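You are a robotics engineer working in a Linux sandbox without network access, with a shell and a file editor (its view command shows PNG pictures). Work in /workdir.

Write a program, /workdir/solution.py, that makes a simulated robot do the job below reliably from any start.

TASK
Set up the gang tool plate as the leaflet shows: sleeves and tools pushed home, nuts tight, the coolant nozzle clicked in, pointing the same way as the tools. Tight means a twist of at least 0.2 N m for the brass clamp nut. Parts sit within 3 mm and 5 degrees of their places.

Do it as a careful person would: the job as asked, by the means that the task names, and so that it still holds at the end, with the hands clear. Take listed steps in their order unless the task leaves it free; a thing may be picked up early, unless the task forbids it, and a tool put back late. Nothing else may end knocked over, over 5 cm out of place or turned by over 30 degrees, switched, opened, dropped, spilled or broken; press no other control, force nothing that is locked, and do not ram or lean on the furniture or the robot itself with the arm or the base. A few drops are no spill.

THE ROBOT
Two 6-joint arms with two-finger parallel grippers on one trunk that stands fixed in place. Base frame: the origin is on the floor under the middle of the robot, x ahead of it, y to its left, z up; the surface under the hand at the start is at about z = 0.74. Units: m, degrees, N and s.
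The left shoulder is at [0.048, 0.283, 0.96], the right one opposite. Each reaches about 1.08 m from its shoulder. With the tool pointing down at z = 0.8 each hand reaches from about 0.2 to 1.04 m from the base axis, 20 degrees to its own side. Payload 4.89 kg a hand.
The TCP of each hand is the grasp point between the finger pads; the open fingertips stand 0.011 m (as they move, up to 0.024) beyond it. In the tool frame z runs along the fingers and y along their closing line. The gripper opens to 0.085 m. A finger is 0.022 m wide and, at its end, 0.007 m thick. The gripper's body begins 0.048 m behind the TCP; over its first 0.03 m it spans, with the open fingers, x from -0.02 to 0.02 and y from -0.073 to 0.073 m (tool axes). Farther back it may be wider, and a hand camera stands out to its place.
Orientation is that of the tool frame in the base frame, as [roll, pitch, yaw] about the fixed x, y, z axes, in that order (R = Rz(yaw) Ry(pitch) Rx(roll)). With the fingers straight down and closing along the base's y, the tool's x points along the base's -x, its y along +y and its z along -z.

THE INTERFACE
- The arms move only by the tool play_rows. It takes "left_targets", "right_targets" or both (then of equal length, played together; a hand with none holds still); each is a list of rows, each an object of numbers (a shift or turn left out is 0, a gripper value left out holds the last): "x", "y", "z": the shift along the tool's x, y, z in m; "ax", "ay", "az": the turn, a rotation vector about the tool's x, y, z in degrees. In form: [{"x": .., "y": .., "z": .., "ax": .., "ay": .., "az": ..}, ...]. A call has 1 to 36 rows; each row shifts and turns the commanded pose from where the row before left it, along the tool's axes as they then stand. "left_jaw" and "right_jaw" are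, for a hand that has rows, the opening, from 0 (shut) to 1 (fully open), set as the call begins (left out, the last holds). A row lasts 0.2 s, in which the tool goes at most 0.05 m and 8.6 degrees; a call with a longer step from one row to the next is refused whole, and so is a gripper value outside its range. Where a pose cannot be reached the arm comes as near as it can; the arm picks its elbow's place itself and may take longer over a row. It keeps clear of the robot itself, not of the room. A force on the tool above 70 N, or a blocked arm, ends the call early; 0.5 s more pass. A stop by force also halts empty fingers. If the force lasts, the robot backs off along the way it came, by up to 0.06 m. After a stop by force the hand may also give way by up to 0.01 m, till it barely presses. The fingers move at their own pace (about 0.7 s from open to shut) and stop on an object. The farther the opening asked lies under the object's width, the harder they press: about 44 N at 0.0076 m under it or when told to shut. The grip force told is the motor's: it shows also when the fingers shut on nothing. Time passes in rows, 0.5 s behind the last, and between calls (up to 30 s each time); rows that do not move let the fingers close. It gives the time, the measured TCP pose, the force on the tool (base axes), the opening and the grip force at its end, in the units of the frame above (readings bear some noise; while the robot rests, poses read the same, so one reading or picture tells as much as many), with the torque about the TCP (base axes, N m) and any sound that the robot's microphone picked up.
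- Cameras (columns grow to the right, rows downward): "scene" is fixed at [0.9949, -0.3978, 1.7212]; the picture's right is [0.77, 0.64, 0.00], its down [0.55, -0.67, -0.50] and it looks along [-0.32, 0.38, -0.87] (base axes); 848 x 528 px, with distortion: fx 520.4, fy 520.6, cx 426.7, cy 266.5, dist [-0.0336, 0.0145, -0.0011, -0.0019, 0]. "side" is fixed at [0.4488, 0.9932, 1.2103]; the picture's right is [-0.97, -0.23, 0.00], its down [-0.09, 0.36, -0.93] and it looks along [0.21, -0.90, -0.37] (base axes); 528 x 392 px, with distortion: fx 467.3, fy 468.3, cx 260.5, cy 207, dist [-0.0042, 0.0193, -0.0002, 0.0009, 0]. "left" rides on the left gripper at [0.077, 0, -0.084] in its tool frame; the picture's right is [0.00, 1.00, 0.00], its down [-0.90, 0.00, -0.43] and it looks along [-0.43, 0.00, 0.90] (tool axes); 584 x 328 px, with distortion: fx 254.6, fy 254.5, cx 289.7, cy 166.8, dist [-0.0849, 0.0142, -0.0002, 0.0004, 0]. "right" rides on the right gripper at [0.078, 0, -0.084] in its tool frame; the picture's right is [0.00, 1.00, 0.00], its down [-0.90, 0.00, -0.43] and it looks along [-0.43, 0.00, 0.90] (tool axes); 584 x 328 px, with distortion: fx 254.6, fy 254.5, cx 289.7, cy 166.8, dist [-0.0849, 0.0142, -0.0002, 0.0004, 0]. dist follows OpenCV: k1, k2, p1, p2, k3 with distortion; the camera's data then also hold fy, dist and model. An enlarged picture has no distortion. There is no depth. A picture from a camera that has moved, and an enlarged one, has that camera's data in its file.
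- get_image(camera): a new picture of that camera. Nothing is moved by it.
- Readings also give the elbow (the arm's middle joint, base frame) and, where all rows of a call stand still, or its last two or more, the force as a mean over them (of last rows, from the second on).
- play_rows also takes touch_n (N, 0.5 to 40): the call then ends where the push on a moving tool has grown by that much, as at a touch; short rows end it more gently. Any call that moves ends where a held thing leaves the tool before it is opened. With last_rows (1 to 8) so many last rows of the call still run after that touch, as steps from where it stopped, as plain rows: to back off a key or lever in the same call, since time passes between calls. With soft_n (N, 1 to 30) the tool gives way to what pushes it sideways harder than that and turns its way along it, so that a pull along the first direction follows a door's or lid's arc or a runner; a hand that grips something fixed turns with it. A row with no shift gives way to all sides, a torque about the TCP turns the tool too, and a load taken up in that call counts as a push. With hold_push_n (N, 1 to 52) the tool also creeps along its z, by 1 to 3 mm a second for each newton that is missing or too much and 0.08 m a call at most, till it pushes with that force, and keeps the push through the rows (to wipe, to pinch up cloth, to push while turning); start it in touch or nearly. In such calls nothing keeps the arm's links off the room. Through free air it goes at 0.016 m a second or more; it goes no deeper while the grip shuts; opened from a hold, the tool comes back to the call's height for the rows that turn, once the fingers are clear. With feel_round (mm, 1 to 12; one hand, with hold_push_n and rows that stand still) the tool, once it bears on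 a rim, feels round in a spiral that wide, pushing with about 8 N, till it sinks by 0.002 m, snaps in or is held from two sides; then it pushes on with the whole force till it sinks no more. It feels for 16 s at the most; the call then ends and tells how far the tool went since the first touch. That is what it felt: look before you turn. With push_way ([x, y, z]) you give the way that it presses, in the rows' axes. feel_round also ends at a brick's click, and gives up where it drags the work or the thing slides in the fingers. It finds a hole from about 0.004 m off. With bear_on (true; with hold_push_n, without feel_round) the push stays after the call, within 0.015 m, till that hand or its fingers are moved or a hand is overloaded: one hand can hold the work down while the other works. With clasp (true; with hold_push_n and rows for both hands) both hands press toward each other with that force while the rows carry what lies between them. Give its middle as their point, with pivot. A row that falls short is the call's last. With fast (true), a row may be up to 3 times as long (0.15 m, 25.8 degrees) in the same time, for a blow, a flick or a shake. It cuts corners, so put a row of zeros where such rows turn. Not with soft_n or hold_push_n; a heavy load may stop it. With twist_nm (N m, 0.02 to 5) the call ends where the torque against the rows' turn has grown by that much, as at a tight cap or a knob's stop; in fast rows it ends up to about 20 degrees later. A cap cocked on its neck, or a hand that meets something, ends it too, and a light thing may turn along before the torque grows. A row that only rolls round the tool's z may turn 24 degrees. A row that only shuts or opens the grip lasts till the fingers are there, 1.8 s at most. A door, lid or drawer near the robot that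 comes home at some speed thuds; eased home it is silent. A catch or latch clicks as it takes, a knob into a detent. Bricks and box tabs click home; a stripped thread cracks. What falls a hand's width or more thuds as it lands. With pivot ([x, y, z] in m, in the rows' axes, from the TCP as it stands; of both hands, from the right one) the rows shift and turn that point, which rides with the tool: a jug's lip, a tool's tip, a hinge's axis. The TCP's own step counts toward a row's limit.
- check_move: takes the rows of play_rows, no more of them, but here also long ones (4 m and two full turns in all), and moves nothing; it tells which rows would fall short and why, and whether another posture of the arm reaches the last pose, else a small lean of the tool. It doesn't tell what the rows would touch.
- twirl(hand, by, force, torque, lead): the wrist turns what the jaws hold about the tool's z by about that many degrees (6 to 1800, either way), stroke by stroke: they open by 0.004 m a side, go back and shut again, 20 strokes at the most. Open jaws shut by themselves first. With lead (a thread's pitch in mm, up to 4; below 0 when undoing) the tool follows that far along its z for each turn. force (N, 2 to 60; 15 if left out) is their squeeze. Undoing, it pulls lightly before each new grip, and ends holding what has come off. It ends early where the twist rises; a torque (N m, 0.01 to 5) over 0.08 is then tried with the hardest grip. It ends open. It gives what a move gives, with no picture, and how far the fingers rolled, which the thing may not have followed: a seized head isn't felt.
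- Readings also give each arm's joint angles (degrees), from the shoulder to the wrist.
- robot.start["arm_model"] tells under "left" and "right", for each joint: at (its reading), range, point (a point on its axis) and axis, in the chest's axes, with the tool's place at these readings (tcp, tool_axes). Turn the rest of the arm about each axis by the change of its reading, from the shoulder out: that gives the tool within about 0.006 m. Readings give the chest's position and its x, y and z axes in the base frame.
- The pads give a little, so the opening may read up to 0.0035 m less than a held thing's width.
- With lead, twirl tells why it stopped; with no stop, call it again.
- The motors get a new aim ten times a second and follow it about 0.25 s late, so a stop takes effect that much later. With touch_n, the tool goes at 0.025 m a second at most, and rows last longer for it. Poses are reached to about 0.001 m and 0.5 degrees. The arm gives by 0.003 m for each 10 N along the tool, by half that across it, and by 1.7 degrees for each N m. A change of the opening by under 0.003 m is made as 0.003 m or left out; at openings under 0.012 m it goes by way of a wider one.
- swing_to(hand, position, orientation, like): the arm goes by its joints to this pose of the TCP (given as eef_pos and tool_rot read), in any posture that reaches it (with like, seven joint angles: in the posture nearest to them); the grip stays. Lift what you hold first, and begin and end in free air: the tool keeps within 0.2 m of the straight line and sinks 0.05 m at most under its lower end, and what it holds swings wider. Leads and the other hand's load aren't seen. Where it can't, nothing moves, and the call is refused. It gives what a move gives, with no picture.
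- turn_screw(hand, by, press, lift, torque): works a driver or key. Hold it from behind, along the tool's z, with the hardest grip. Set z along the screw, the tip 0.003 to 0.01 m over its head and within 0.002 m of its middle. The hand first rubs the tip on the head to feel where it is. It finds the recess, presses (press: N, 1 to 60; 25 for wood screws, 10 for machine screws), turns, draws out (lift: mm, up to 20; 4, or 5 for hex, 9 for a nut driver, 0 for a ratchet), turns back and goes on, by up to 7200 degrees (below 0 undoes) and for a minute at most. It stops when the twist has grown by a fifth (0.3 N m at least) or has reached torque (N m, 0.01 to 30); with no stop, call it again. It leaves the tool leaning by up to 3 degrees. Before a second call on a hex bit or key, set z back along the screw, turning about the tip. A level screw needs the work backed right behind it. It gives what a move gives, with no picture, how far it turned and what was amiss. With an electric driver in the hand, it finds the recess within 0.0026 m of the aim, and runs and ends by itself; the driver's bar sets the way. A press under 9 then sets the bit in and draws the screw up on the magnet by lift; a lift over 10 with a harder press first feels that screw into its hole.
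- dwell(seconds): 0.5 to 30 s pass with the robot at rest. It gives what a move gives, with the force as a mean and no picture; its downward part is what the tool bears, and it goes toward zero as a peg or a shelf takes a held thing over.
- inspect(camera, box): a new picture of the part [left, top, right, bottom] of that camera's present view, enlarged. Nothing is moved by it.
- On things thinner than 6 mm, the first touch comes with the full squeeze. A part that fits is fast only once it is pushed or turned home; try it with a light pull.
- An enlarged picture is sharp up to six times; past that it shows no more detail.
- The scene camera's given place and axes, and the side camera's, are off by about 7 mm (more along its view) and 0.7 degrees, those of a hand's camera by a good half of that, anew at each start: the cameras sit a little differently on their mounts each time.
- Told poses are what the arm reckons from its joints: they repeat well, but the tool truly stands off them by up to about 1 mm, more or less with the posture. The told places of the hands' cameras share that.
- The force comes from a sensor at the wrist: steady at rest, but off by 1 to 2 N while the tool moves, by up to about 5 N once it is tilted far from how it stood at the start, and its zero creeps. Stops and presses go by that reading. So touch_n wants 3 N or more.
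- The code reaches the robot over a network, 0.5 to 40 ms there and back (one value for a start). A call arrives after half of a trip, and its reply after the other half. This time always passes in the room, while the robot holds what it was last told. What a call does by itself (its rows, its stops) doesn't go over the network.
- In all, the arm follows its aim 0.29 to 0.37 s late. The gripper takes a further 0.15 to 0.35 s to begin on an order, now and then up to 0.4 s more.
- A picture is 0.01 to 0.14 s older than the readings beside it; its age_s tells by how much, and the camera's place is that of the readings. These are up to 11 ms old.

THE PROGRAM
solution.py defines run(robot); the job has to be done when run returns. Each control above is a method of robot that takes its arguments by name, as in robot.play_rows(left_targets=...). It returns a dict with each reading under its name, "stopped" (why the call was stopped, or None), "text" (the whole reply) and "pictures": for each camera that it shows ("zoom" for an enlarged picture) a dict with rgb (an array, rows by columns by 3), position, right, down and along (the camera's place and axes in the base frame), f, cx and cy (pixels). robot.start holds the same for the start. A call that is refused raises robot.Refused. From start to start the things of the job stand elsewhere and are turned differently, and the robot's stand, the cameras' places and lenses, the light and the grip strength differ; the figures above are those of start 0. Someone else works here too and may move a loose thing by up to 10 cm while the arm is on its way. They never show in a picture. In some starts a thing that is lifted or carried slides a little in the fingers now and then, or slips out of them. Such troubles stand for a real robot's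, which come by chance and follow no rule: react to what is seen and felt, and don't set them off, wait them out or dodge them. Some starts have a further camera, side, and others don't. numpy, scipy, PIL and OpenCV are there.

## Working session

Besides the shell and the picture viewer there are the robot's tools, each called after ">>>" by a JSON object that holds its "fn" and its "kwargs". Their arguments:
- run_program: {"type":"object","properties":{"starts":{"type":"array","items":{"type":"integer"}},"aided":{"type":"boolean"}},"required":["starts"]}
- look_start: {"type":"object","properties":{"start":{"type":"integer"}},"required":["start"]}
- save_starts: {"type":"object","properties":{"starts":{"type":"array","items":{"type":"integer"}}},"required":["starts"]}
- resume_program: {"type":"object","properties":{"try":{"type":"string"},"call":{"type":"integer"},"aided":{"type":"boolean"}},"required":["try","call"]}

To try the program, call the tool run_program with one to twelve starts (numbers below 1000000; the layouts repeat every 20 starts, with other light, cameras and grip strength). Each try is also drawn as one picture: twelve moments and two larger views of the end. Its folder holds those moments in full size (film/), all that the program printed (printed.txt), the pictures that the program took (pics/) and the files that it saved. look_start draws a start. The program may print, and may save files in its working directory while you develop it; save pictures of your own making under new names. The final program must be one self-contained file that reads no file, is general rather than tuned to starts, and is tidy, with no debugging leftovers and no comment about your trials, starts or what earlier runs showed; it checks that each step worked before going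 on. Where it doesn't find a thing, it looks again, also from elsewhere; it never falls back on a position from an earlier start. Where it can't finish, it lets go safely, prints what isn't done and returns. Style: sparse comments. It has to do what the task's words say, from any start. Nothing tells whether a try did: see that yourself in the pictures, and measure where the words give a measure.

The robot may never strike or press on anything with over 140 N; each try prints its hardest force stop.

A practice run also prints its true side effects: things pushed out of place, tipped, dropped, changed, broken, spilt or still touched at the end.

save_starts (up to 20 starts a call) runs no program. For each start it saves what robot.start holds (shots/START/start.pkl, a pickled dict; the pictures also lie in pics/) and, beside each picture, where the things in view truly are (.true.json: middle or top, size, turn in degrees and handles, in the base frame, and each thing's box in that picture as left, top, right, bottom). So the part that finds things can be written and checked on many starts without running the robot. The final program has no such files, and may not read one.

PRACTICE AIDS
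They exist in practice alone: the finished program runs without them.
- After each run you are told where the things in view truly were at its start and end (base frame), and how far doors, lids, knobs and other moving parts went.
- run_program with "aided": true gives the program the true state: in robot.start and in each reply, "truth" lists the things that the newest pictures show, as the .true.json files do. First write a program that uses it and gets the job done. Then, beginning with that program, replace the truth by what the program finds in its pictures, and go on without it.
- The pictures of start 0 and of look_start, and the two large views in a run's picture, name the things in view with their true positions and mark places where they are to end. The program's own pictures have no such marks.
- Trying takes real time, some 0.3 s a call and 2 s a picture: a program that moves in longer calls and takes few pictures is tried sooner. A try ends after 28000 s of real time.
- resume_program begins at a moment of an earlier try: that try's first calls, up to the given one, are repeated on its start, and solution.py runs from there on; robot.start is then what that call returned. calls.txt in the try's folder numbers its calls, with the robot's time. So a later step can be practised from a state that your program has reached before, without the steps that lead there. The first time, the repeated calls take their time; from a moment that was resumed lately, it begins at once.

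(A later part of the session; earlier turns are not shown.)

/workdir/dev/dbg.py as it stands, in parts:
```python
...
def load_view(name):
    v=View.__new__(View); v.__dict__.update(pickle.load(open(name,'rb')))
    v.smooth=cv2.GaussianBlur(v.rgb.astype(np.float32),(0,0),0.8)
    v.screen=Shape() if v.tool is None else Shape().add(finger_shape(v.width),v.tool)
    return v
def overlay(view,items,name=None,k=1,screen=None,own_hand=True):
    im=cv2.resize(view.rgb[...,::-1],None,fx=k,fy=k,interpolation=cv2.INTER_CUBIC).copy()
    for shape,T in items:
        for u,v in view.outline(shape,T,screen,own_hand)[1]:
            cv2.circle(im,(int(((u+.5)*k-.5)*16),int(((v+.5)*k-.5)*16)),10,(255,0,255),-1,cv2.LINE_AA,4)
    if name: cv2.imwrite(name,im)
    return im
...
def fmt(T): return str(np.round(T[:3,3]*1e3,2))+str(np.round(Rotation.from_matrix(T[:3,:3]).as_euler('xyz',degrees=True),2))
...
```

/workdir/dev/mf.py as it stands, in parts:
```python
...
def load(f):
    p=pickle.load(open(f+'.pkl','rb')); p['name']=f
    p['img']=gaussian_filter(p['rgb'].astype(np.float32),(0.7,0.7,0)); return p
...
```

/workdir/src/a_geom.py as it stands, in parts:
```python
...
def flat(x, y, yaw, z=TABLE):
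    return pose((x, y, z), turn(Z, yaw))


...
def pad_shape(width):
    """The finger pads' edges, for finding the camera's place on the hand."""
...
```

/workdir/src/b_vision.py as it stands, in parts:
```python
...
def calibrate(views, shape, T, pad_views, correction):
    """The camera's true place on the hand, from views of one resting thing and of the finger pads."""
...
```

```bash
cd /workdir; ls; ls src dev runs; cat src/a_geom.py
```

```text
dev
mont.py
pics
runs
shots
solution.py
src
start0
v
vs.py
dev:
__pycache__
base.py
dbg.py
ex.py
m1.py
m2.py
m3.py
m4.py
m5.py
maps.py
mf.py

runs:
002_start14
003_start14
004_start14
005_start14
006_start14
007_start11
007_start13
007_start16
007_start17
007_start2
007_start7

src:
a_geom.py
b_vision.py
c_arm.py
"""Sets up the gang tool plate: holders, sleeves, tools, nuts, coolant nozzle."""
import itertools

import cv2
import numpy as np
from scipy.spatial.transform import Rotation

MM = 1e-3
TABLE = 0.74
X, Y, Z = np.eye(3)


class Trouble(Exception):
    """A step did not work out."""


# ---------------------------------------------------------------- poses

def unit(v):
    return np.asarray(v, float) / (np.linalg.norm(v) + 1e-12)


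def turn(axis, degrees):
    return Rotation.from_rotvec(unit(axis) * np.radians(degrees)).as_matrix()


def pose(p=(0, 0, 0), R=None):
    T = np.eye(4)
    T[:3, 3] = p
    if R is not None:
        T[:3, :3] = R
    return T


def inv(T):
    return pose(-T[:3, :3].T @ T[:3, 3], T[:3, :3].T)


def apply(T, P):
    return np.asarray(P, float) @ T[:3, :3].T + T[:3, 3]


def shifted(T, d):
    return pose(T[:3, 3] + d, T[:3, :3])


def flat(x, y, yaw, z=TABLE):
    return pose((x, y, z), turn(Z, yaw))


def heading(v):
    return np.degrees(np.arctan2(v[1], v[0]))


def level(yaw):
    return np.array([np.cos(np.radians(yaw)), np.sin(np.radians(yaw)), 0.0])


def wrap(degrees):
    return (degrees + 180) % 360 - 180


def rotvec(R):
    return np.degrees(Rotation.from_matrix(R).as_rotvec())


def angle(a, b):
    return np.degrees(np.arccos(np.clip(unit(a) @ unit(b), -1, 1)))


def swing(a, b):
    """The least rotation that takes direction a to b."""
    axis = np.cross(a, b)
    if np.linalg.norm(axis) < 1e-9:
        axis = np.cross(a, (0.3, 0.5, 0.8))
    return turn(axis, angle(a, b))


def down(yaw, lean=0.0):
    """Fingers down, camera side towards yaw; lean tips the fingers towards that side."""
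    return turn(Z, yaw) @ np.diag([1.0, -1.0, -1.0]) @ turn(Y, lean)


def apart(A, B):
    return np.linalg.norm(A[:2, 3] - B[:2, 3])


# ---------------------------------------------------------------- shapes (given in mm, kept in m)

class Shape:
    """Boxes and cylinders with the edges that a camera can see of them."""

    def __init__(self):
        self.edges = np.zeros((0, 13))      # point, tangent, two face normals, rounding
        self.sides = []                     # cylinder walls, outlined anew for each view
        self.solids = []                    # (frame, half sizes, is round)

    def edge(self, P, T, n1, n2, rounding):
        columns = [np.broadcast_to(v, np.shape(P)) for v in (np.asarray(P) * MM, T, n1, n2)]
        self.edges = np.vstack([self.edges, np.hstack(columns + [np.full((len(P), 1), rounding * MM)])])
        return self

    def line(self, a, b, n1, n2, rounding=0.0, step=2.0):
        a, b = np.array(a, float), np.array(b, float)
        n = max(2, int(np.linalg.norm(b - a) / step))
        return self.edge(a + np.outer((np.arange(n) + 0.5) / n, b - a), unit(b - a), n1, n2, rounding)

    def rim(self, centre, normal, diameter, rounding=0.0, hole=False):
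        R = swing(Z, normal)
        t = np.linspace(0, 2 * np.pi, int(np.clip(2 * diameter, 12, 48)), endpoint=False)
        out = np.outer(np.cos(t), R[:, 0]) + np.outer(np.sin(t), R[:, 1])
        return self.edge(centre + out * diameter / 2, np.cross(R[:, 2], out), -out if hole else out,
                         R[:, 2], rounding)

    def box(self, centre, size, rounding=None, step=2.0):
        c, h, E = np.array(centre, float), np.array(size, float) / 2, np.eye(3)
        self.solids.append((pose(c * MM), h * MM, False))
        if rounding is not None:
            for i, a, b in itertools.product(range(3), (-1, 1), (-1, 1)):
                n1, n2 = a * E[(i + 1) % 3], b * E[(i + 2) % 3]
                mid, half = c + h * (n1 + n2), E[i] * (h[i] - 1.5)
                self.line(mid - half, mid + half, n1, n2, rounding, step)
        return self

    def rod(self, a, b, diameter, rims=(None, None), end_diameter=None, outline=True):
        a, b = np.array(a, float), np.array(b, float)
        d2, length = end_diameter or diameter, np.linalg.norm(b - a)
        r = (diameter + d2) / 4
        self.solids.append((pose((a + b) / 2 * MM, swing(Z, b - a)), np.array([r, r, length / 2]) * MM, True))
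        if outline:
            self.sides.append((a * MM, b * MM, diameter / 2 * MM, d2 / 2 * MM))
        for centre, normal, d, rounding in ((a, a - b, diameter, rims[0]), (b, b - a, d2, rims[1])):
            if rounding is not None:
                self.rim(centre, unit(normal), d, rounding)
        return self

    def add(self, other, T, edges=True):
        self.solids += [(T @ F, h, is_round) for F, h, is_round in other.solids]
        if edges:
            E = other.edges.copy()
            E[:, :12] = (E[:, :12].reshape(-1, 3) @ T[:3, :3].T).reshape(-1, 12)
            E[:, :3] += T[:3, 3]
            self.edges = np.vstack([self.edges, E])
            self.sides += [(apply(T, a), apply(T, b), r1, r2) for a, b, r1, r2 in other.sides]
        return self

    def hides(self, eye, P, grow=0.0):
        hidden = np.zeros(len(P), bool)
        for F, half, is_round in self.solids:
            o, d = (eye - F[:3, 3]) @ F[:3, :3], (P - eye) @ F[:3, :3] + 1e-12
            h = half + grow
            t1, t2 = (-h - o) / d, (h - o) / d
            near, far = np.minimum(t1, t2).max(1), np.maximum(t1, t2).min(1)
            if is_round:
                a, b = (d[:, :2] ** 2).sum(1), d[:, :2] @ o[:2]
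                root = np.sqrt(np.maximum(b * b - a * (o[:2] @ o[:2] - h[0] ** 2), 0))
                near, far = np.maximum(near, (-b - root) / a), np.minimum(far, (-b + root) / a)
            hidden |= (near < far) & (near < 1) & (far > 0)
        return hidden

    def visible(self, eye):
        """Edge points seen from eye, their tangents, and which of them lie on the outline."""
        P, T, n1, n2, rounding = np.split(self.edges, [3, 6, 9, 12], axis=1)
        d1, d2 = ((eye - P) * n1).sum(1, keepdims=True), ((eye - P) * n2).sum(1, keepdims=True)
        crease = (d1 > 0) & (d2 > 0)
        m = np.where(crease, n1 + n2, abs(d2) * n1 + abs(d1) * n2)
        P = P + rounding * (m / (np.linalg.norm(m, axis=1, keepdims=True) + 1e-12) - n1 - n2)
        front = ((d1 > 0) | (d2 > 0))[:, 0]
        P, T, outline = [P[front]], [T[front]], [~crease[front, 0]]
        for a, b, r1, r2 in self.sides:
            axis, length = unit(b - a), np.linalg.norm(b - a)
            w = eye - a - axis * ((eye - a) @ axis)
            k = r1 / (np.linalg.norm(w) + 1e-9)
            if k < 0.7:
                n = max(3, int(length / 0.0013))
                s = np.linspace(0.0015 / length, 1 - 0.0015 / length, n)[:, None]
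                for side in (-1, 1):
                    out = unit(w) * k + side * np.cross(axis, unit(w)) * np.sqrt(1 - k * k)
                    run = b - a + out * (r2 - r1)
                    P.append(a + out * r1 + s * run)
                    T.append(np.tile(unit(run), (n, 1)))
                    outline.append(np.ones(n, bool))
        P, T, outline = np.vstack(P), np.vstack(T), np.concatenate(outline)
        seen = ~self.hides(eye, P, -0.0006)
        return P[seen], T[seen], outline[seen]

    def distance(self, P):
        best = np.full(len(P), 1.0)
        for F, half, is_round in self.solids:
            q = abs((P - F[:3, 3]) @ F[:3, :3])
            if is_round:
                q = np.stack([np.hypot(q[:, 0], q[:, 1]) - half[0], q[:, 2] - half[2]], 1)
            else:
                q = q - half
            best = np.minimum(best, np.linalg.norm(np.maximum(q, 0), axis=1) + np.minimum(q.max(1), 0))
        return best

    def points(self, step=0.007):
        """Points all over the surface."""
        cloud = []
        for F, half, is_round in self.solids:
            axes = [np.linspace(-1, 1, int(np.ceil(2 * h / step)) + 1) for h in half]
            G = np.stack(np.meshgrid(*axes), -1).reshape(-1, 3)
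            G = G[abs(G).max(1) > 0.999]
            if is_round:
                G[:, :2] *= (abs(G[:, :2]).max(1) / (np.linalg.norm(G[:, :2], axis=1) + 1e-9))[:, None]
            cloud.append(apply(F, G * half))
        return np.vstack(cloud)


# Plate: x runs from T1 to the nozzle's port, the tools point along -y.
STUDS = [(-103 + 66 * i, -9) for i in range(4)]
PORT = (135, 12, 14)
PLATE = Shape().box((0, 0, 7), (310, 70, 14), 0.7, step=3).rim(PORT, Z, 8.4, 0.4, hole=True)
for _x, _y in STUDS:
    PLATE.rod((_x, _y, 14), (_x, _y, 69), 5.8).rim((_x, _y, 70), Z, 3.9).rod((_x, 11, 14), (_x, 11, 23), 5.8)

STUD_HOLE = (14, -9)
BORE = (-7, -20, 22)
HOLDER = Shape().box((0, 0, 20), (46, 40, 40), 0.8)
HOLDER.rim((*STUD_HOLE, 40), Z, 7.0, 0.5, hole=True).rim((*STUD_HOLE, 0), -Z, 7.0, 0.5, hole=True)
HOLDER.rim((14, 11, 0), -Z, 7.0, 0.5, hole=True)
HOLDER.rim(BORE, -Y, 16.2, 0.5, hole=True).rim((-7, 20, 22), Y, 16.2, 0.5, hole=True)

# Sleeves and tools: the origin is at the shoulder, z is the way that they are pushed in.
SLEEVE = Shape().rod((0, 0, -12), (0, 0, 0), 24, (1.0, 1.0)).rod((0, 0, 0), (0, 0, 34), 15.8, (None, 1.2))
SLEEVE.rim((0, 0, -12), -Z, 10.0, 0.4, hole=True)


def tool_shape(*working_end):
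    shape = Shape().rod((0, 0, -14), (0, 0, 0), 20, (1.0, 1.0)).rod((0, 0, 0), (0, 0, 30), 9.9, (None, 1.2))
    for start, end, d1, d2 in working_end:
        shape.rod((0, 0, -start), (0, 0, -end), d1, end_diameter=d2)
    return shape


TOOLS = {
    "red": tool_shape((14, 38, 8, 8), (38, 49, 15, 15)),
    "yellow": tool_shape((14, 36, 8, 8), (36, 42, 8, 3), (42, 47, 3, 3)),
    "blue": tool_shape((14, 66, 8, 8)),
    "green": tool_shape((14, 36, 8, 8), (36, 41, 15, 15), (41, 49, 15, 2)),
}
LEAFLET_ORDER = ("red", "yellow", "blue", "green")

NUT = Shape().rod((0, 0, 5), (0, 0, 16), 24.8, (0.6, 1.0)).rod((0, 0, 0), (0, 0, 5), 14, (0.6, None))
NUT.rim((0, 0, 16), Z, 6.4, 0.8, hole=True).rim((0, 0, 0), -Z, 6.4, 0.8, hole=True)

# Nozzle: the origin is under the brass body, z is up the body, the jet points along x.
NOZZLE = Shape().rod((0, 0, 0), (0, 0, 30), 20, (0.6, 1.5)).rod((0, 0, 0), (0, 0, -9), 7.9, (None, 1.2))
NOZZLE.rod((0, 0, 30), (0, 0, 46), 9.6).rod((34, 0, 77.2), (49.2, 0, 74.6), 12.2, (None, 0.3), 4)
for _a, _b in (((0, 46), (3.5, 65)), ((3.5, 65), (13.5, 76)), ((13.5, 76), (34, 78))):
    NOZZLE.rod((_a[0], 0, _a[1]), (_b[0], 0, _b[1]), 13, outline=False)

SHAPES = {"plate": PLATE, "holder": HOLDER, "sleeve": SLEEVE, "nut": NUT, "nozzle": NOZZLE, **TOOLS}


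def seat(kind, station=0):
    """Where a part ends up, in the plate's frame."""
    if kind == "nozzle":
        return pose(np.array(PORT) * MM, turn(Z, -90))
    x, y = STUDS[station]
    if kind == "nut":
        return pose(np.array([x, y, 54]) * MM)
    holder = pose(np.array([x - STUD_HOLE[0], y - STUD_HOLE[1], 14]) * MM)
    if kind == "holder":
        return holder
    sleeve = holder @ pose(np.array(BORE) * MM, turn(X, -90))
    return sleeve if kind == "sleeve" else sleeve @ pose((0, 0, -0.012))


# ---------------------------------------------------------------- the hand's shape

OPEN = 0.085


def fingertip(width):
    """How far the fingertips stand beyond the TCP at this opening."""
    return 0.011 + np.sqrt(0.0575 ** 2 - (width / 2 - 0.0055) ** 2) - 0.044


def finger_shape(width):
    w, tip = width / MM / 2, fingertip(width) / MM
    shape = Shape()
    for s in (-1, 1):
        shape.box((0, s * (w + 3.5), tip - 19), (22, 7, 38))
        shape.box((0, s * (w + 10), tip - 23), (16, 7, 34))
        shape.box((0, s * (w + 17), tip - 49), (28, 34, 22))
    return shape


def hand_shape(width):
    shape = finger_shape(width).box((0, 0, -66), (40, 146, 36)).box((-45, 0, -106), (26, 40, 50))
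    return shape.rod((0, 0, -78), (0, 0, -200), 86).box((80, 0, -102), (44, 34, 44))


def pad_shape(width):
    """The finger pads' edges, for finding the camera's place on the hand."""
    w, tip = width / MM / 2, fingertip(width) / MM + PAD_TIP
    shape = Shape()
    for s in (-1, 1):
        y0, y1 = s * w, s * (w + PAD_THICK)
        shape.line((-11, y0, tip - 6), (-11, y0, tip - 34), -X, -s * Y, step=1)
        shape.line((-6, y0, tip), (6, y0, tip), Z, -s * Y, step=1)
        shape.line((11, y1, tip - 8), (11, y1, tip - 34), X, s * Y, step=1)
        shape.line((11, y0 + s, tip), (11, y1 - s, tip), X, Z, PAD_ROUND, step=0.5)
        shape.line((11, y0 + s, tip - PAD_LONG), (11, y1 - s, tip - PAD_LONG), X, -Z, step=0.5)
    return shape


PAD_TIP, PAD_THICK, PAD_ROUND, PAD_LONG = -1.0, 6.6, 5.0, 37.5
```

```bash
cd /workdir; cat src/b_vision.py; cat dev/base.py dev/dbg.py
```

```text
# ---------------------------------------------------------------- pictures and edge fitting

class View:
    """A picture without distortion, with its camera's pose and the hand that is in front of it."""

    def __init__(self, picture, correction=None, tool=None, width=OPEN):
        rgb = np.ascontiguousarray(picture["rgb"])
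        self.f, self.centre = float(picture["f"]), np.array([picture["cx"], picture["cy"]], float)
        if "dist" in picture:
            K = np.array([[self.f, 0, self.centre[0]], [0, self.f, self.centre[1]], [0, 0, 1]])
            lens = K.copy()
            lens[1, 1] = picture.get("fy", self.f)
            maps = cv2.initUndistortRectifyMap(lens, np.array(picture["dist"], float), None, K,
                                               rgb.shape[1::-1], cv2.CV_32FC1)
            rgb = cv2.remap(rgb, *maps, cv2.INTER_CUBIC, borderMode=cv2.BORDER_REPLICATE)
        self.rgb, self.size = rgb, np.array(rgb.shape[1::-1])
        self.smooth = cv2.GaussianBlur(rgb.astype(np.float32), (0, 0), 0.8)
        u, _, vt = np.linalg.svd(np.stack([picture[k] for k in ("right", "down", "along")], 1))
        self.told = pose(picture["position"], u @ vt)
        self.T = self.told if correction is None else self.told @ correction
        self.tool, self.width = tool, width
        self.screen = Shape() if tool is None else Shape().add(finger_shape(width), tool)

    @property
    def eye(self):
        return self.T[:3, 3]

    def project(self, P):
        C = (np.atleast_2d(P) - self.eye) @ self.T[:3, :3]
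        return self.f * C[:, :2] / np.maximum(C[:, 2:], 1e-3) + self.centre

    def on_level(self, uv, z):
        uv = np.atleast_2d(uv)
        d = np.c_[(uv - self.centre) / self.f, np.ones(len(uv))] @ self.T[:3, :3].T
        return self.eye + d * ((z - self.eye[2]) / np.minimum(d[:, 2:], -1e-3))

    def inside(self, uv, margin=3):
        return ((uv >= margin) & (uv <= self.size - 1 - margin)).all(-1)

    def sample(self, uv, image=None):
        uv = np.asarray(uv, np.float32)
        grid = uv.reshape(len(uv), -1, 2)
        values = cv2.remap(self.smooth if image is None else image, grid, None, cv2.INTER_LINEAR,
                           borderMode=cv2.BORDER_REPLICATE)
        return values.reshape(uv.shape[:-1] + values.shape[2:])

    def outline(self, shape, T, screen=None, own_hand=True):
        """The shape's visible edge points: in the room, in the picture, their normals and weights."""
        P, tangent, outer = shape.visible(apply(inv(T), self.eye))
        P, tangent = apply(T, P), tangent @ T[:3, :3].T
        uv = self.project(P)
        keep = self.inside(uv)
        if own_hand:
            keep &= ~self.screen.hides(self.eye, P, 0.0004)
        if screen is not None:
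            keep &= ~screen.hides(self.eye, P, -0.0003)
        P, uv = P[keep], uv[keep]
        t = self.project(P + 1e-4 * tangent[keep]) - uv
        length = np.linalg.norm(t, axis=1) + 1e-9
        face_on = np.minimum(1, length * np.linalg.norm(P - self.eye, axis=1) / (1e-4 * self.f))
        return P, uv, np.c_[-t[:, 1], t[:, 0]] / length[:, None], np.where(outer[keep], 1.0, 0.5) * face_on

    def steps(self, uv, normal, offsets):
        """How sharply the colour changes across each edge point, at these offsets from it."""
        along = np.c_[normal[:, 1], -normal[:, 0]]
        at = uv[:, None] + offsets[None, :, None] * normal[:, None]
        change = sum(self.sample(at + k * along[:, None] + 0.7 * normal[:, None])
                     - self.sample(at + k * along[:, None] - 0.7 * normal[:, None]) for k in (-1.5, 0, 1.5))
        return np.linalg.norm(change, axis=-1) / 3

    def match(self, uv, normal, reach):
        """The offset from each point to the likeliest edge, and how clear that edge is (0 to 1)."""
        offsets = np.arange(-np.ceil(reach) - 0.5, np.ceil(reach) + 0.6, 0.5)
        g = self.steps(uv, normal, offsets)
        peak = (g[:, 1:-1] >= g[:, 2:]) & (g[:, 1:-1] > g[:, :-2])
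        merit = peak * np.minimum(g[:, 1:-1], 40) * np.exp(-(offsets[1:-1] / reach) ** 2)
        i, k = np.arange(len(g)), merit.argmax(1) + 1
        a, b, c = g[i, k - 1], g[i, k], g[i, k + 1]
        offset = offsets[k] + np.clip(0.25 * (a - c) / np.minimum(a - 2 * b + c, -1e-6), -0.3, 0.3)
        return offset, np.clip((b - 3) / 8, 0, 1) * peak.any(1)

    def slopes(self, P, normal):
        """How the picture of each point moves along its normal as the point moves in the room."""
        C = (P - self.eye) @ self.T[:3, :3]
        g = np.c_[normal, -(normal * C[:, :2]).sum(1) / C[:, 2]] * (self.f / C[:, 2:])
        return g @ self.T[:3, :3].T


def edge_terms(view, shape, T, reach, screen=None, own_hand=True):
    """Points, slopes, offsets and weights of the shape's edges in one view; reach is in metres."""
    P, uv, normal, weight = view.outline(shape, T, screen, own_hand)
    if len(P) < 3:
        return np.zeros((0, 3)), np.zeros((0, 3)), np.zeros(0), np.zeros(0), 0.0, 0.0
    scale = view.f / np.linalg.norm(P - view.eye, axis=1).mean()
    pixels = max(2.0, reach * scale)
    offset, clear = view.match(uv, normal, pixels)
    agree = (weight * clear * (abs(offset) < max(1.0, 0.0003 * scale))).sum()
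    return (P, view.slopes(P, normal), offset, weight * clear / (1 + (offset / (0.3 * pixels)) ** 2) ** 2,
            agree, weight.sum())


def nudged(T, step):
    return pose(T[:3, 3] + step[:3], Rotation.from_rotvec(step[3:]).as_matrix() @ T[:3, :3])


def difference(A, B):
    return np.r_[A[:3, 3] - B[:3, 3], Rotation.from_matrix(A[:3, :3] @ B[:3, :3].T).as_rotvec()]


def stiffness(slack, frame=None):
    """The weight of a prior, from its slack: mm along and degrees about the frame's axes."""
    R = np.kron(np.eye(2), np.eye(3) if frame is None else frame)
    return R @ np.diag(np.r_[np.array(slack[:3]) * MM, np.radians(slack[3:])] ** -2.0) @ R.T


def fit(views, shape, T, slack, frame=None, reach=0.003, screen=None, prior=None):
    """Moves a shape onto the edges in the views; gives its pose and the share of edges that agree."""
    prior, K = T if prior is None else prior, stiffness(slack, frame)
    agree = total = 0.0
    for r in np.r_[np.geomspace(reach, 0.0005, 6), 0.0005, 0.0005]:
        H, b, agree, total = K.copy(), K @ difference(prior, T), 0.0, 0.0
        for view in views:
            P, g, offset, weight, a, n = edge_terms(view, shape, T, r, screen)
            J = np.c_[g, np.cross(P - T[:3, 3], g)]
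            H += J.T @ (J * weight[:, None])
            b += J.T @ (offset * weight)
            agree, total = agree + a, total + n
        T = nudged(T, np.linalg.solve(H, b))
    return T, agree / max(total, 15)


def slide(view, shape, T, radius, screen=None):
    """The level shift of a shape, within radius, that lays it best on the picture's edges."""
    P, uv, normal, weight = view.outline(shape, T, screen)
    if len(P) < 8:
        return T, 0.0
    keep = slice(None, None, len(P) // 120 + 1)
    P, uv, normal, weight = P[keep], uv[keep], normal[keep], weight[keep]
    step = max(0.0006, radius / 12)
    blur = cv2.GaussianBlur(view.smooth, (0, 0), max(0.5, 0.6 * step * view.f / np.linalg.norm(P[0] - view.eye)))
    ticks = np.arange(-radius, radius + 1e-9, step)
    shifts = np.array([(x, y, 0) for x in ticks for y in ticks])
    at = view.project((P[None] + shifts[:, None]).reshape(-1, 3)).reshape(len(shifts), -1, 2)
    span = max(1.0, 0.7 * step * view.f / np.linalg.norm(P[0] - view.eye))
    g = np.linalg.norm(view.sample(at + span * normal, blur) - view.sample(at - span * normal, blur), axis=-1)
    merit = np.sqrt(np.minimum(g, 60)) @ weight / weight.sum()
    return shifted(T, shifts[merit.argmax()]), merit.max()


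def calibrate(views, shape, T, pad_views, correction):
    """The camera's true place on the hand, from views of one resting thing and of the finger pads."""
    K = np.zeros((12, 12))
    K[:6, :6], K[6:, 6:] = stiffness((4, 4, 4, 0.5, 0.5, 0.5)), stiffness((50, 50, 2, 0.1, 0.1, 20))
    rest, agree, total = flat(T[0, 3], T[1, 3], heading(T[:3, 0])), 0.0, 1.0
    for r in np.r_[np.geomspace(0.005, 0.0005, 9), 0.0005, 0.0005]:
        H, b = K.copy(), K @ np.r_[difference(np.eye(4), correction), difference(rest, T)]
        agree = total = 0.0
        for view in views + pad_views:
            view.T = view.told @ correction
            pads = view in pad_views
            seen = (pad_shape(view.width), view.tool) if pads else (shape, T)
            P, g, offset, weight, a, n = edge_terms(view, *seen, r, own_hand=not pads)
            R = view.told[:3, :3]
            J = np.c_[-g @ R, -np.cross(P - view.eye, g) @ R, np.c_[g, np.cross(P - T[:3, 3], g)] * (not pads)]
            H += J.T @ (J * weight[:, None])
            b += J.T @ (offset * weight)
            agree, total = agree + a, total + n
        step = np.linalg.solve(H, b)
        correction, T = nudged(correction, step[:6]), nudged(T, step[6:])
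    return correction, T, agree / max(total, 15)
import glob
for _f in sorted(glob.glob('/workdir/src/[a-y]_*.py')): exec(compile(open(_f).read(),_f,'exec'))
exec(open('/workdir/dev/dbg.py').read())
import pickle, os
DBG={'n':0}
def save_view(view,tag='v'):
    DBG['n']+=1; name='%s%03d_%s'%(DBG.get('dir',''),DBG['n'],tag)
    pickle.dump({k:v for k,v in view.__dict__.items() if k not in('smooth','screen')},open(name+'.pkl','wb'))
    return name
def load_view(name):
    v=View.__new__(View); v.__dict__.update(pickle.load(open(name,'rb')))
    v.smooth=cv2.GaussianBlur(v.rgb.astype(np.float32),(0,0),0.8)
    v.screen=Shape() if v.tool is None else Shape().add(finger_shape(v.width),v.tool)
    return v
def overlay(view,items,name=None,k=1,screen=None,own_hand=True):
    im=cv2.resize(view.rgb[...,::-1],None,fx=k,fy=k,interpolation=cv2.INTER_CUBIC).copy()
    for shape,T in items:
        for u,v in view.outline(shape,T,screen,own_hand)[1]:
            cv2.circle(im,(int(((u+.5)*k-.5)*16),int(((v+.5)*k-.5)*16)),10,(255,0,255),-1,cv2.LINE_AA,4)
    if name: cv2.imwrite(name,im)
    return im
def show(arm,tag=''):
    L=arm.rig.last; h=arm.name
    print(tag,L['t'],L[h+'_eef_pos'],L[h+'_tool_rot'],'F',L[h+'_force'],'T',L[h+'_wrist_torque'],'w',L[h+'_grip_width'],L[h+'_gripper_force'],L['stopped'],
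          [l for l in L['text'].split('\n') if not l.startswith(('left','right','chest','t:'))])
def fmt(T): return str(np.round(T[:3,3]*1e3,2))+str(np.round(Rotation.from_matrix(T[:3,:3]).as_euler('xyz',degrees=True),2))
np.set_printoptions(suppress=True,linewidth=160)
```

```bash
cd /workdir; cat src/c_arm.py; cat solution.py
```

```text
# ---------------------------------------------------------------- arms

def posture(side, T):
    """The arm's heading, wrist roll, stretch (m short of straight) and wrist points; None if out of reach."""
    base = np.array([0.06, 0.42 * side, 0.96])
    wrist = T[:3, 3] - 0.242 * T[:3, 2]
    d = wrist - base
    radius = np.hypot(d[0], d[1])
    if radius < 0.28:
        return None
    way = heading(d) + side * np.degrees(np.arcsin(0.134 / radius))
    across = level(way + 90)
    link = np.cross(T[:3, 2], across)
    if np.linalg.norm(link) < 0.45:
        return None
    link = unit(link)
    inner = wrist - 0.1 * link
    housing = inner + 0.134 * side * across
    spare = 0.817 - np.linalg.norm(housing - base)
    roll = np.degrees(np.arctan2(np.cross(-link, T[:3, 0]) @ -T[:3, 2], -link @ T[:3, 0]))
    if spare < 0.003 or abs(roll) > 171:
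        return None
    return way, roll, spare, np.array([wrist, inner, housing])


class Arm:
    def __init__(self, rig, name):
        self.rig, self.name, self.side = rig, name, 1 if name == "left" else -1
        self.aim = self.pose
        self.correction = np.eye(4)
        picture = rig.robot.start["pictures"][name]
        self.lens = View(picture)
        self.mount = inv(self.pose) @ self.lens.told

    def reading(self, key):
        return self.rig.last[f"{self.name}_{key}"]

    @property
    def pose(self):
        R = Rotation.from_euler("xyz", self.reading("tool_rot"), degrees=True).as_matrix()
        return pose(self.reading("eef_pos"), R)

    @property
    def width(self):
        return float(np.clip(self.reading("grip_width"), 0, 0.086))

    @property
    def force(self):
        return np.array(self.reading("force"), float)

    def reaches(self, T):
        return posture(self.side, T) is not None

    def route(self, A, B, speed=0.04, spin=8.0):
        """Poses from A to B, turning the way that the wrist allows."""
        ends = posture(self.side, A), posture(self.side, B)
        yaw = rotvec(B[:3, :3] @ A[:3, :3].T)[2]
        if None not in ends:
            yaw = ends[1][0] + ends[1][1] - ends[0][0] - ends[0][1]
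        rest = rotvec(A[:3, :3].T @ turn(Z, -yaw) @ B[:3, :3])
        whole = np.linalg.norm(A[:3, :3].T @ Z * yaw + rest)
        if np.linalg.norm(rest) > 5:
            whole = abs(yaw) + np.linalg.norm(rest)
        n = int(max(1, np.ceil(np.linalg.norm(B[:3, 3] - A[:3, 3]) / speed), np.ceil(whole / spin)))
        return [pose(A[:3, 3] + t * (B[:3, 3] - A[:3, 3]),
                     turn(Z, t * yaw) @ A[:3, :3] @ turn(rest, t * np.linalg.norm(rest)))
                for t in np.arange(1, n + 1) / n]

    def play(self, poses, jaw=None, **options):
        """Plays the poses as rows; gives the reason if the call was stopped."""
        if jaw is not None:
            options[f"{self.name}_jaw"] = float(np.clip(jaw / OPEN, 0, 1))
        for first in range(0, len(poses), 36):
            rows = []
            for T in poses[first:first + 36]:
                step = inv(self.aim) @ T
                rows.append(dict(zip(("x", "y", "z", "ax", "ay", "az"),
                                     np.round(np.r_[step[:3, 3], rotvec(step[:3, :3])], 6).tolist())))
                self.aim = T
            stopped = self.rig.call("play_rows", **{f"{self.name}_targets": rows}, **options)["stopped"]
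            if stopped or "hold_push_n" in options or "soft_n" in options:
                self.resync()
            if stopped:
                return stopped
        return None

    def resync(self):
        now = self.pose
        if np.linalg.norm(rotvec(now[:3, :3].T @ self.aim[:3, :3])) < 0.6:
            now[:3, :3] = self.aim[:3, :3]
        self.aim = now

    def move(self, *stations, speed=0.04, spin=8.0, hold=0, **options):
        poses = [self.aim]
        for T in stations:
            poses += self.route(poses[-1], T, speed, spin)
        return self.play(poses[1:] + poses[-1:] * hold, **options)

    def shift(self, d, **options):
        return self.move(shifted(self.aim, d), **options)

    def grip(self, width):
        self.play([self.aim], jaw=width)

    def settle(self, point, target, approach, tolerance=0.00025):
        """Brings a point of the tool's frame onto target; small errors need a run-up along approach."""
        for _ in range(3):
            error = target - apply(self.pose, point)
            if np.linalg.norm(error - approach * (error @ approach)) < tolerance and abs(error @ approach) < 0.001:
                return
            goal = shifted(self.aim, error)
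            if self.play([shifted(goal, -0.004 * approach), shifted(goal, -0.002 * approach), goal]):
                raise Trouble("the hand was stopped while lining up")

    def view(self, around=None):
        """A picture from the hand's camera, enlarged to the given points if there are any."""
        if around is None:
            picture = self.rig.robot.get_image(camera=self.name)["pictures"][self.name]
        else:
            self.lens.T = self.pose @ self.mount
            uv, size = self.lens.project(around), self.lens.size
            r2 = np.minimum((((uv - self.lens.centre) / self.lens.f) ** 2).sum(1, keepdims=True), 2.0)
            uv = np.clip(self.lens.centre + (uv - self.lens.centre) * (1 - 0.075 * r2), 0, size)
            share = np.clip(((np.ptp(uv, axis=0) + 24) / size).max(), 0.2, 1.0)
            corner = np.clip((uv.min(0) + uv.max(0) - share * size) / 2, 0, size * (1 - share))
            box = np.round(np.r_[corner, corner + share * size]).astype(int).tolist()
            picture = self.rig.robot.inspect(camera=self.name, box=box)["pictures"]["zoom"]
        view = View(picture, self.correction, self.pose, self.width)
        return view


class Rig:
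    def __init__(self, robot):
        self.robot, self.last = robot, robot.start
        self.left, self.right = Arm(self, "left"), Arm(self, "right")
        self.arms = [self.left, self.right]

    def call(self, control, **arguments):
        try:
            self.last = getattr(self.robot, control)(**arguments)
        except self.robot.Refused as refusal:
            for arm in self.arms:
                arm.resync()
            raise Trouble(f"{control} was refused: {refusal}") from None
        return self.last
exec(open('/workdir/dev/base.py').read())
def run(robot):
    rig=Rig(robot)
    t=[t for t in robot.start['truth'] if 'plate' in t['name']][0]
    P=flat(*t['centre'][:2],t['yaw']); print('truth',fmt(P))
    pickle.dump(robot.start['truth'],open('truth.pkl','wb'))
    for arm in rig.arms: arm.move(pose((0.45,0.55*arm.side,1.05),down(180)))
    for arm in rig.arms:
        s=arm.side
        for p in [(0.5,0.4*s,1.1),(0.75,0.4*s,1.12),(0.7,0.1*s,1.15)]:
            arm.move(pose(p,down(180,-20))); save_view(arm.view(),arm.name+'_survey')
        arm.move(pose((0.5,0.15*s,0.95),down(180)))
        for w in (0.085,0.045):
            arm.grip(w); save_view(arm.view(apply(arm.pose,pad_shape(w).edges[:,:3])),arm.name+'_pad')
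        arm.grip(OPEN)
        c=P[:3,3]
        for yaw,lean,h,back in [(180,0,0.28,0),(180,0,0.13,0),(180+60,-10,0.16,0),(180-60,10,0.16,0),(180,20,0.16,0)]:
            R=down(yaw,lean); T=pose(c+[0,0,0.02]-R[:,2]*h,R)
            T=shifted(T,[min(0,0.72-T[0,3]),0,0])
            print(arm.name,posture(s,T) and posture(s,T)[:3]); 
            if not arm.reaches(T): continue
            arm.move(T); print(arm.reading('joint angles'),difference(arm.pose,T).round(4))
            save_view(arm.view(apply(P,PLATE.points(0.05))),arm.name+'_plate')
        arm.move(pose((0.45,0.55*arm.side,1.05),down(180)))
```

```bash
cd /workdir; ls runs/007_start17; cat mont.py; cat > dev/t1.py <<'E'
exec(open('/workdir/dev/base.py').read())
import sys; sys.path.insert(0,'/workdir')
from mont import mont
ims=[]
for s in (17,2):
    for f in sorted(glob.glob(f'runs/007_start{s}/*left_pad.pkl')):
        v=load_view(f); ims.append(overlay(v,[(pad_shape(v.width),v.tool)],k=1.3,own_hand=False)); print(v.width,v.f,v.size)
cv2.imwrite('v/a.png',np.vstack([np.hstack(ims[:2]),np.hstack(ims[2:])]))
E
python3 dev/t1.py
```

```text
001_left_survey.pkl
002_left_survey.pkl
003_left_survey.pkl
004_left_pad.pkl
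005_left_pad.pkl
006_left_plate.pkl
007_left_plate.pkl
008_left_plate.pkl
009_left_plate.pkl
010_left_plate.pkl
011_right_survey.pkl
012_right_survey.pkl
013_right_survey.pkl
014_right_pad.pkl
015_right_pad.pkl
016_right_plate.pkl
017_right_plate.pkl
018_right_plate.pkl
019_right_plate.pkl
020_right_plate.pkl
calls.txt
film
film.png
pics
printed.txt
solution.py
truth.pkl
import sys, cv2, numpy as np
def mont(files, cols, out, scale=1.0, labels=None):
    ims=[cv2.imread(f) if isinstance(f,str) else f for f in files]
    ims=[cv2.resize(i,None,fx=scale,fy=scale,interpolation=cv2.INTER_AREA if scale<1 else cv2.INTER_CUBIC) for i in ims]
    h=max(i.shape[0] for i in ims); w=max(i.shape[1] for i in ims)
    rows=(len(ims)+cols-1)//cols
    M=np.zeros((rows*h,cols*w,3),np.uint8)
    for k,i in enumerate(ims):
        r,c=divmod(k,cols); M[r*h:r*h+i.shape[0],c*w:c*w+i.shape[1]]=i
        if labels: cv2.putText(M,str(labels[k]),(c*w+5,r*h+20),0,0.6,(0,255,255),2)
    cv2.imwrite(out,M)
if __name__=='__main__':
    out,cols,scale=sys.argv[1],int(sys.argv[2]),float(sys.argv[3])
    mont(sys.argv[4:],cols,out,scale,[f.split('/')[-1][:-4] for f in sys.argv[4:]])
0.0853 439.8 [584 327]
0.0452 714.4 [584 327]
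0.0851 438.4 [584 327]
0.0452 715.0 [584 327]
```

View /workdir/v/a.png

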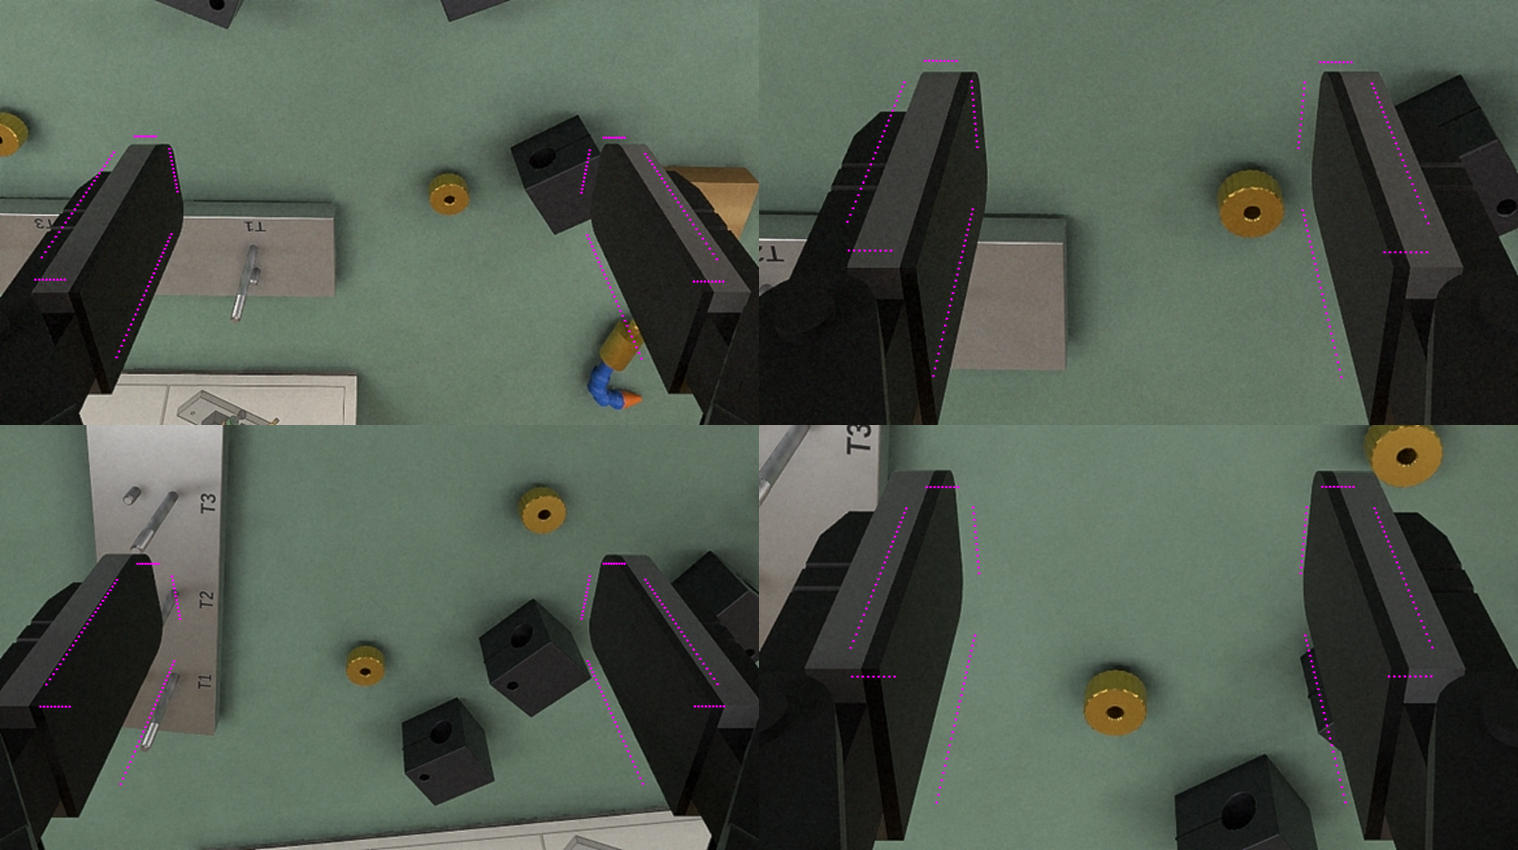

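```bash
cd /workdir; cat > dev/t2.py <<'E'
exec(open('/workdir/dev/base.py').read())
import time
ims=[]; out={}
for s in (2,7,11,13,16,17):
    truth=pickle.load(open(f'runs/007_start{s}/truth.pkl','rb'))
    t=[t for t in truth if 'plate' in t['name']][0]
    P=flat(*t['centre'][:2],t['yaw'])
    for h in ('left','right'):
        V=[load_view(f) for f in sorted(glob.glob(f'runs/007_start{s}/*{h}_plate.pkl'))]
        pads=[load_view(f) for f in sorted(glob.glob(f'runs/007_start{s}/*{h}_pad.pkl'))]
        t0=time.time()
        C,T,sc=calibrate(V,PLATE,P,[],np.eye(4))
        print(s,h,len(V),fmt(C),fmt(T),round(sc,2),fmt(P),round(time.time()-t0,2))
        out[s,h]=(C,T)
        for v in pads: v.T=v.told@C
        if h=='left' and s in(2,17): ims+= [overlay(v,[(pad_shape(v.width),v.tool)],k=1.3,own_hand=False) for v in pads]
pickle.dump(out,open('v/cal.pkl','wb'))
cv2.imwrite('v/a.png',np.vstack([np.hstack(ims[:2]),np.hstack(ims[2:])]))
E
python3 dev/t2.py
```

```text
2 left 5 [-3.47  2.28 -3.57][0.37 0.67 1.1 ] [604.7   28.15 740.86][ -0.03   0.05 171.23] 0.44 [605.  28. 740.][  0.   0. 172.] 0.27
2 right 5 [ 3.13  2.09 -4.19][ 0.15 -0.03 -0.69] [604.79  28.6  740.79][  0.    -0.06 173.07] 0.86 [605.  28. 740.][  0.   0. 172.] 0.29
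7 left 5 [ 1.79 -0.2   1.05][-0.2  -0.69 -0.44] [759.4   29.7  740.12][ -0.02   0.06 -94.93] 0.51 [759.  30. 740.][  0.   0. -95.] 0.3
7 right 5 [ 1.17  1.39 -0.27][ 0.24  0.38 -0.06] [759.46  30.36 741.32][ -0.08  -0.17 -95.28] 0.73 [759.  30. 740.][  0.   0. -95.] 0.3
11 left 5 [-0.78  3.55 -4.37][0.29 0.1  0.01] [631.08  40.94 746.09][ -0.04   0.07 -31.2 ] 0.45 [632.  42. 740.][  0.   0. -31.] 0.29
11 right 5 [ 0.69  2.08 -0.09][ 0.22 -0.33  0.27] [633.29  41.88 742.82][  0.02  -0.08 -31.34] 0.29 [632.  42. 740.][  0.   0. -31.] 0.28
13 left 5 [-1.32  5.08 -8.19][0.62 0.39 0.11] [790.24 -25.32 746.06][  0.06   0.12 177.82] 0.52 [790. -24. 740.][  0.   0. 178.] 0.26
13 right 5 [-0.12 -2.56  1.7 ][-0.36 -0.16 -0.07] [790.03 -23.49 740.95][  0.03  -0.05 177.56] 0.84 [790. -24. 740.][  0.   0. 178.] 0.26
16 left 5 [ 0.55 -2.32 -4.5 ][-0.03  0.24 -0.39] [522.86 165.61 740.62][  0.12   0.13 -16.97] 0.86 [524. 165. 740.][  0.   0. -18.] 0.27
16 right 5 [ 0.57 -2.08  0.21][ 0.36 -0.23  0.01] [523.31 165.11 741.78][ -0.01   0.05 -18.15] 0.86 [524. 165. 740.][  0.   0. -18.] 0.26
17 left 5 [-1.26 -1.26  2.13][0.24 0.03 0.03] [712.42 -36.56 741.67][  0.05  -0.03 -90.99] 0.84 [713. -36. 740.][  0.   0. -91.] 0.29
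17 right 5 [ 1.1  -3.53  4.06][ 0.09 -0.19  0.21] [711.72 -36.09 740.71][  0.06  -0.01 -90.93] 0.82 [713. -36. 740.][  0.   0. -91.] 0.31
```

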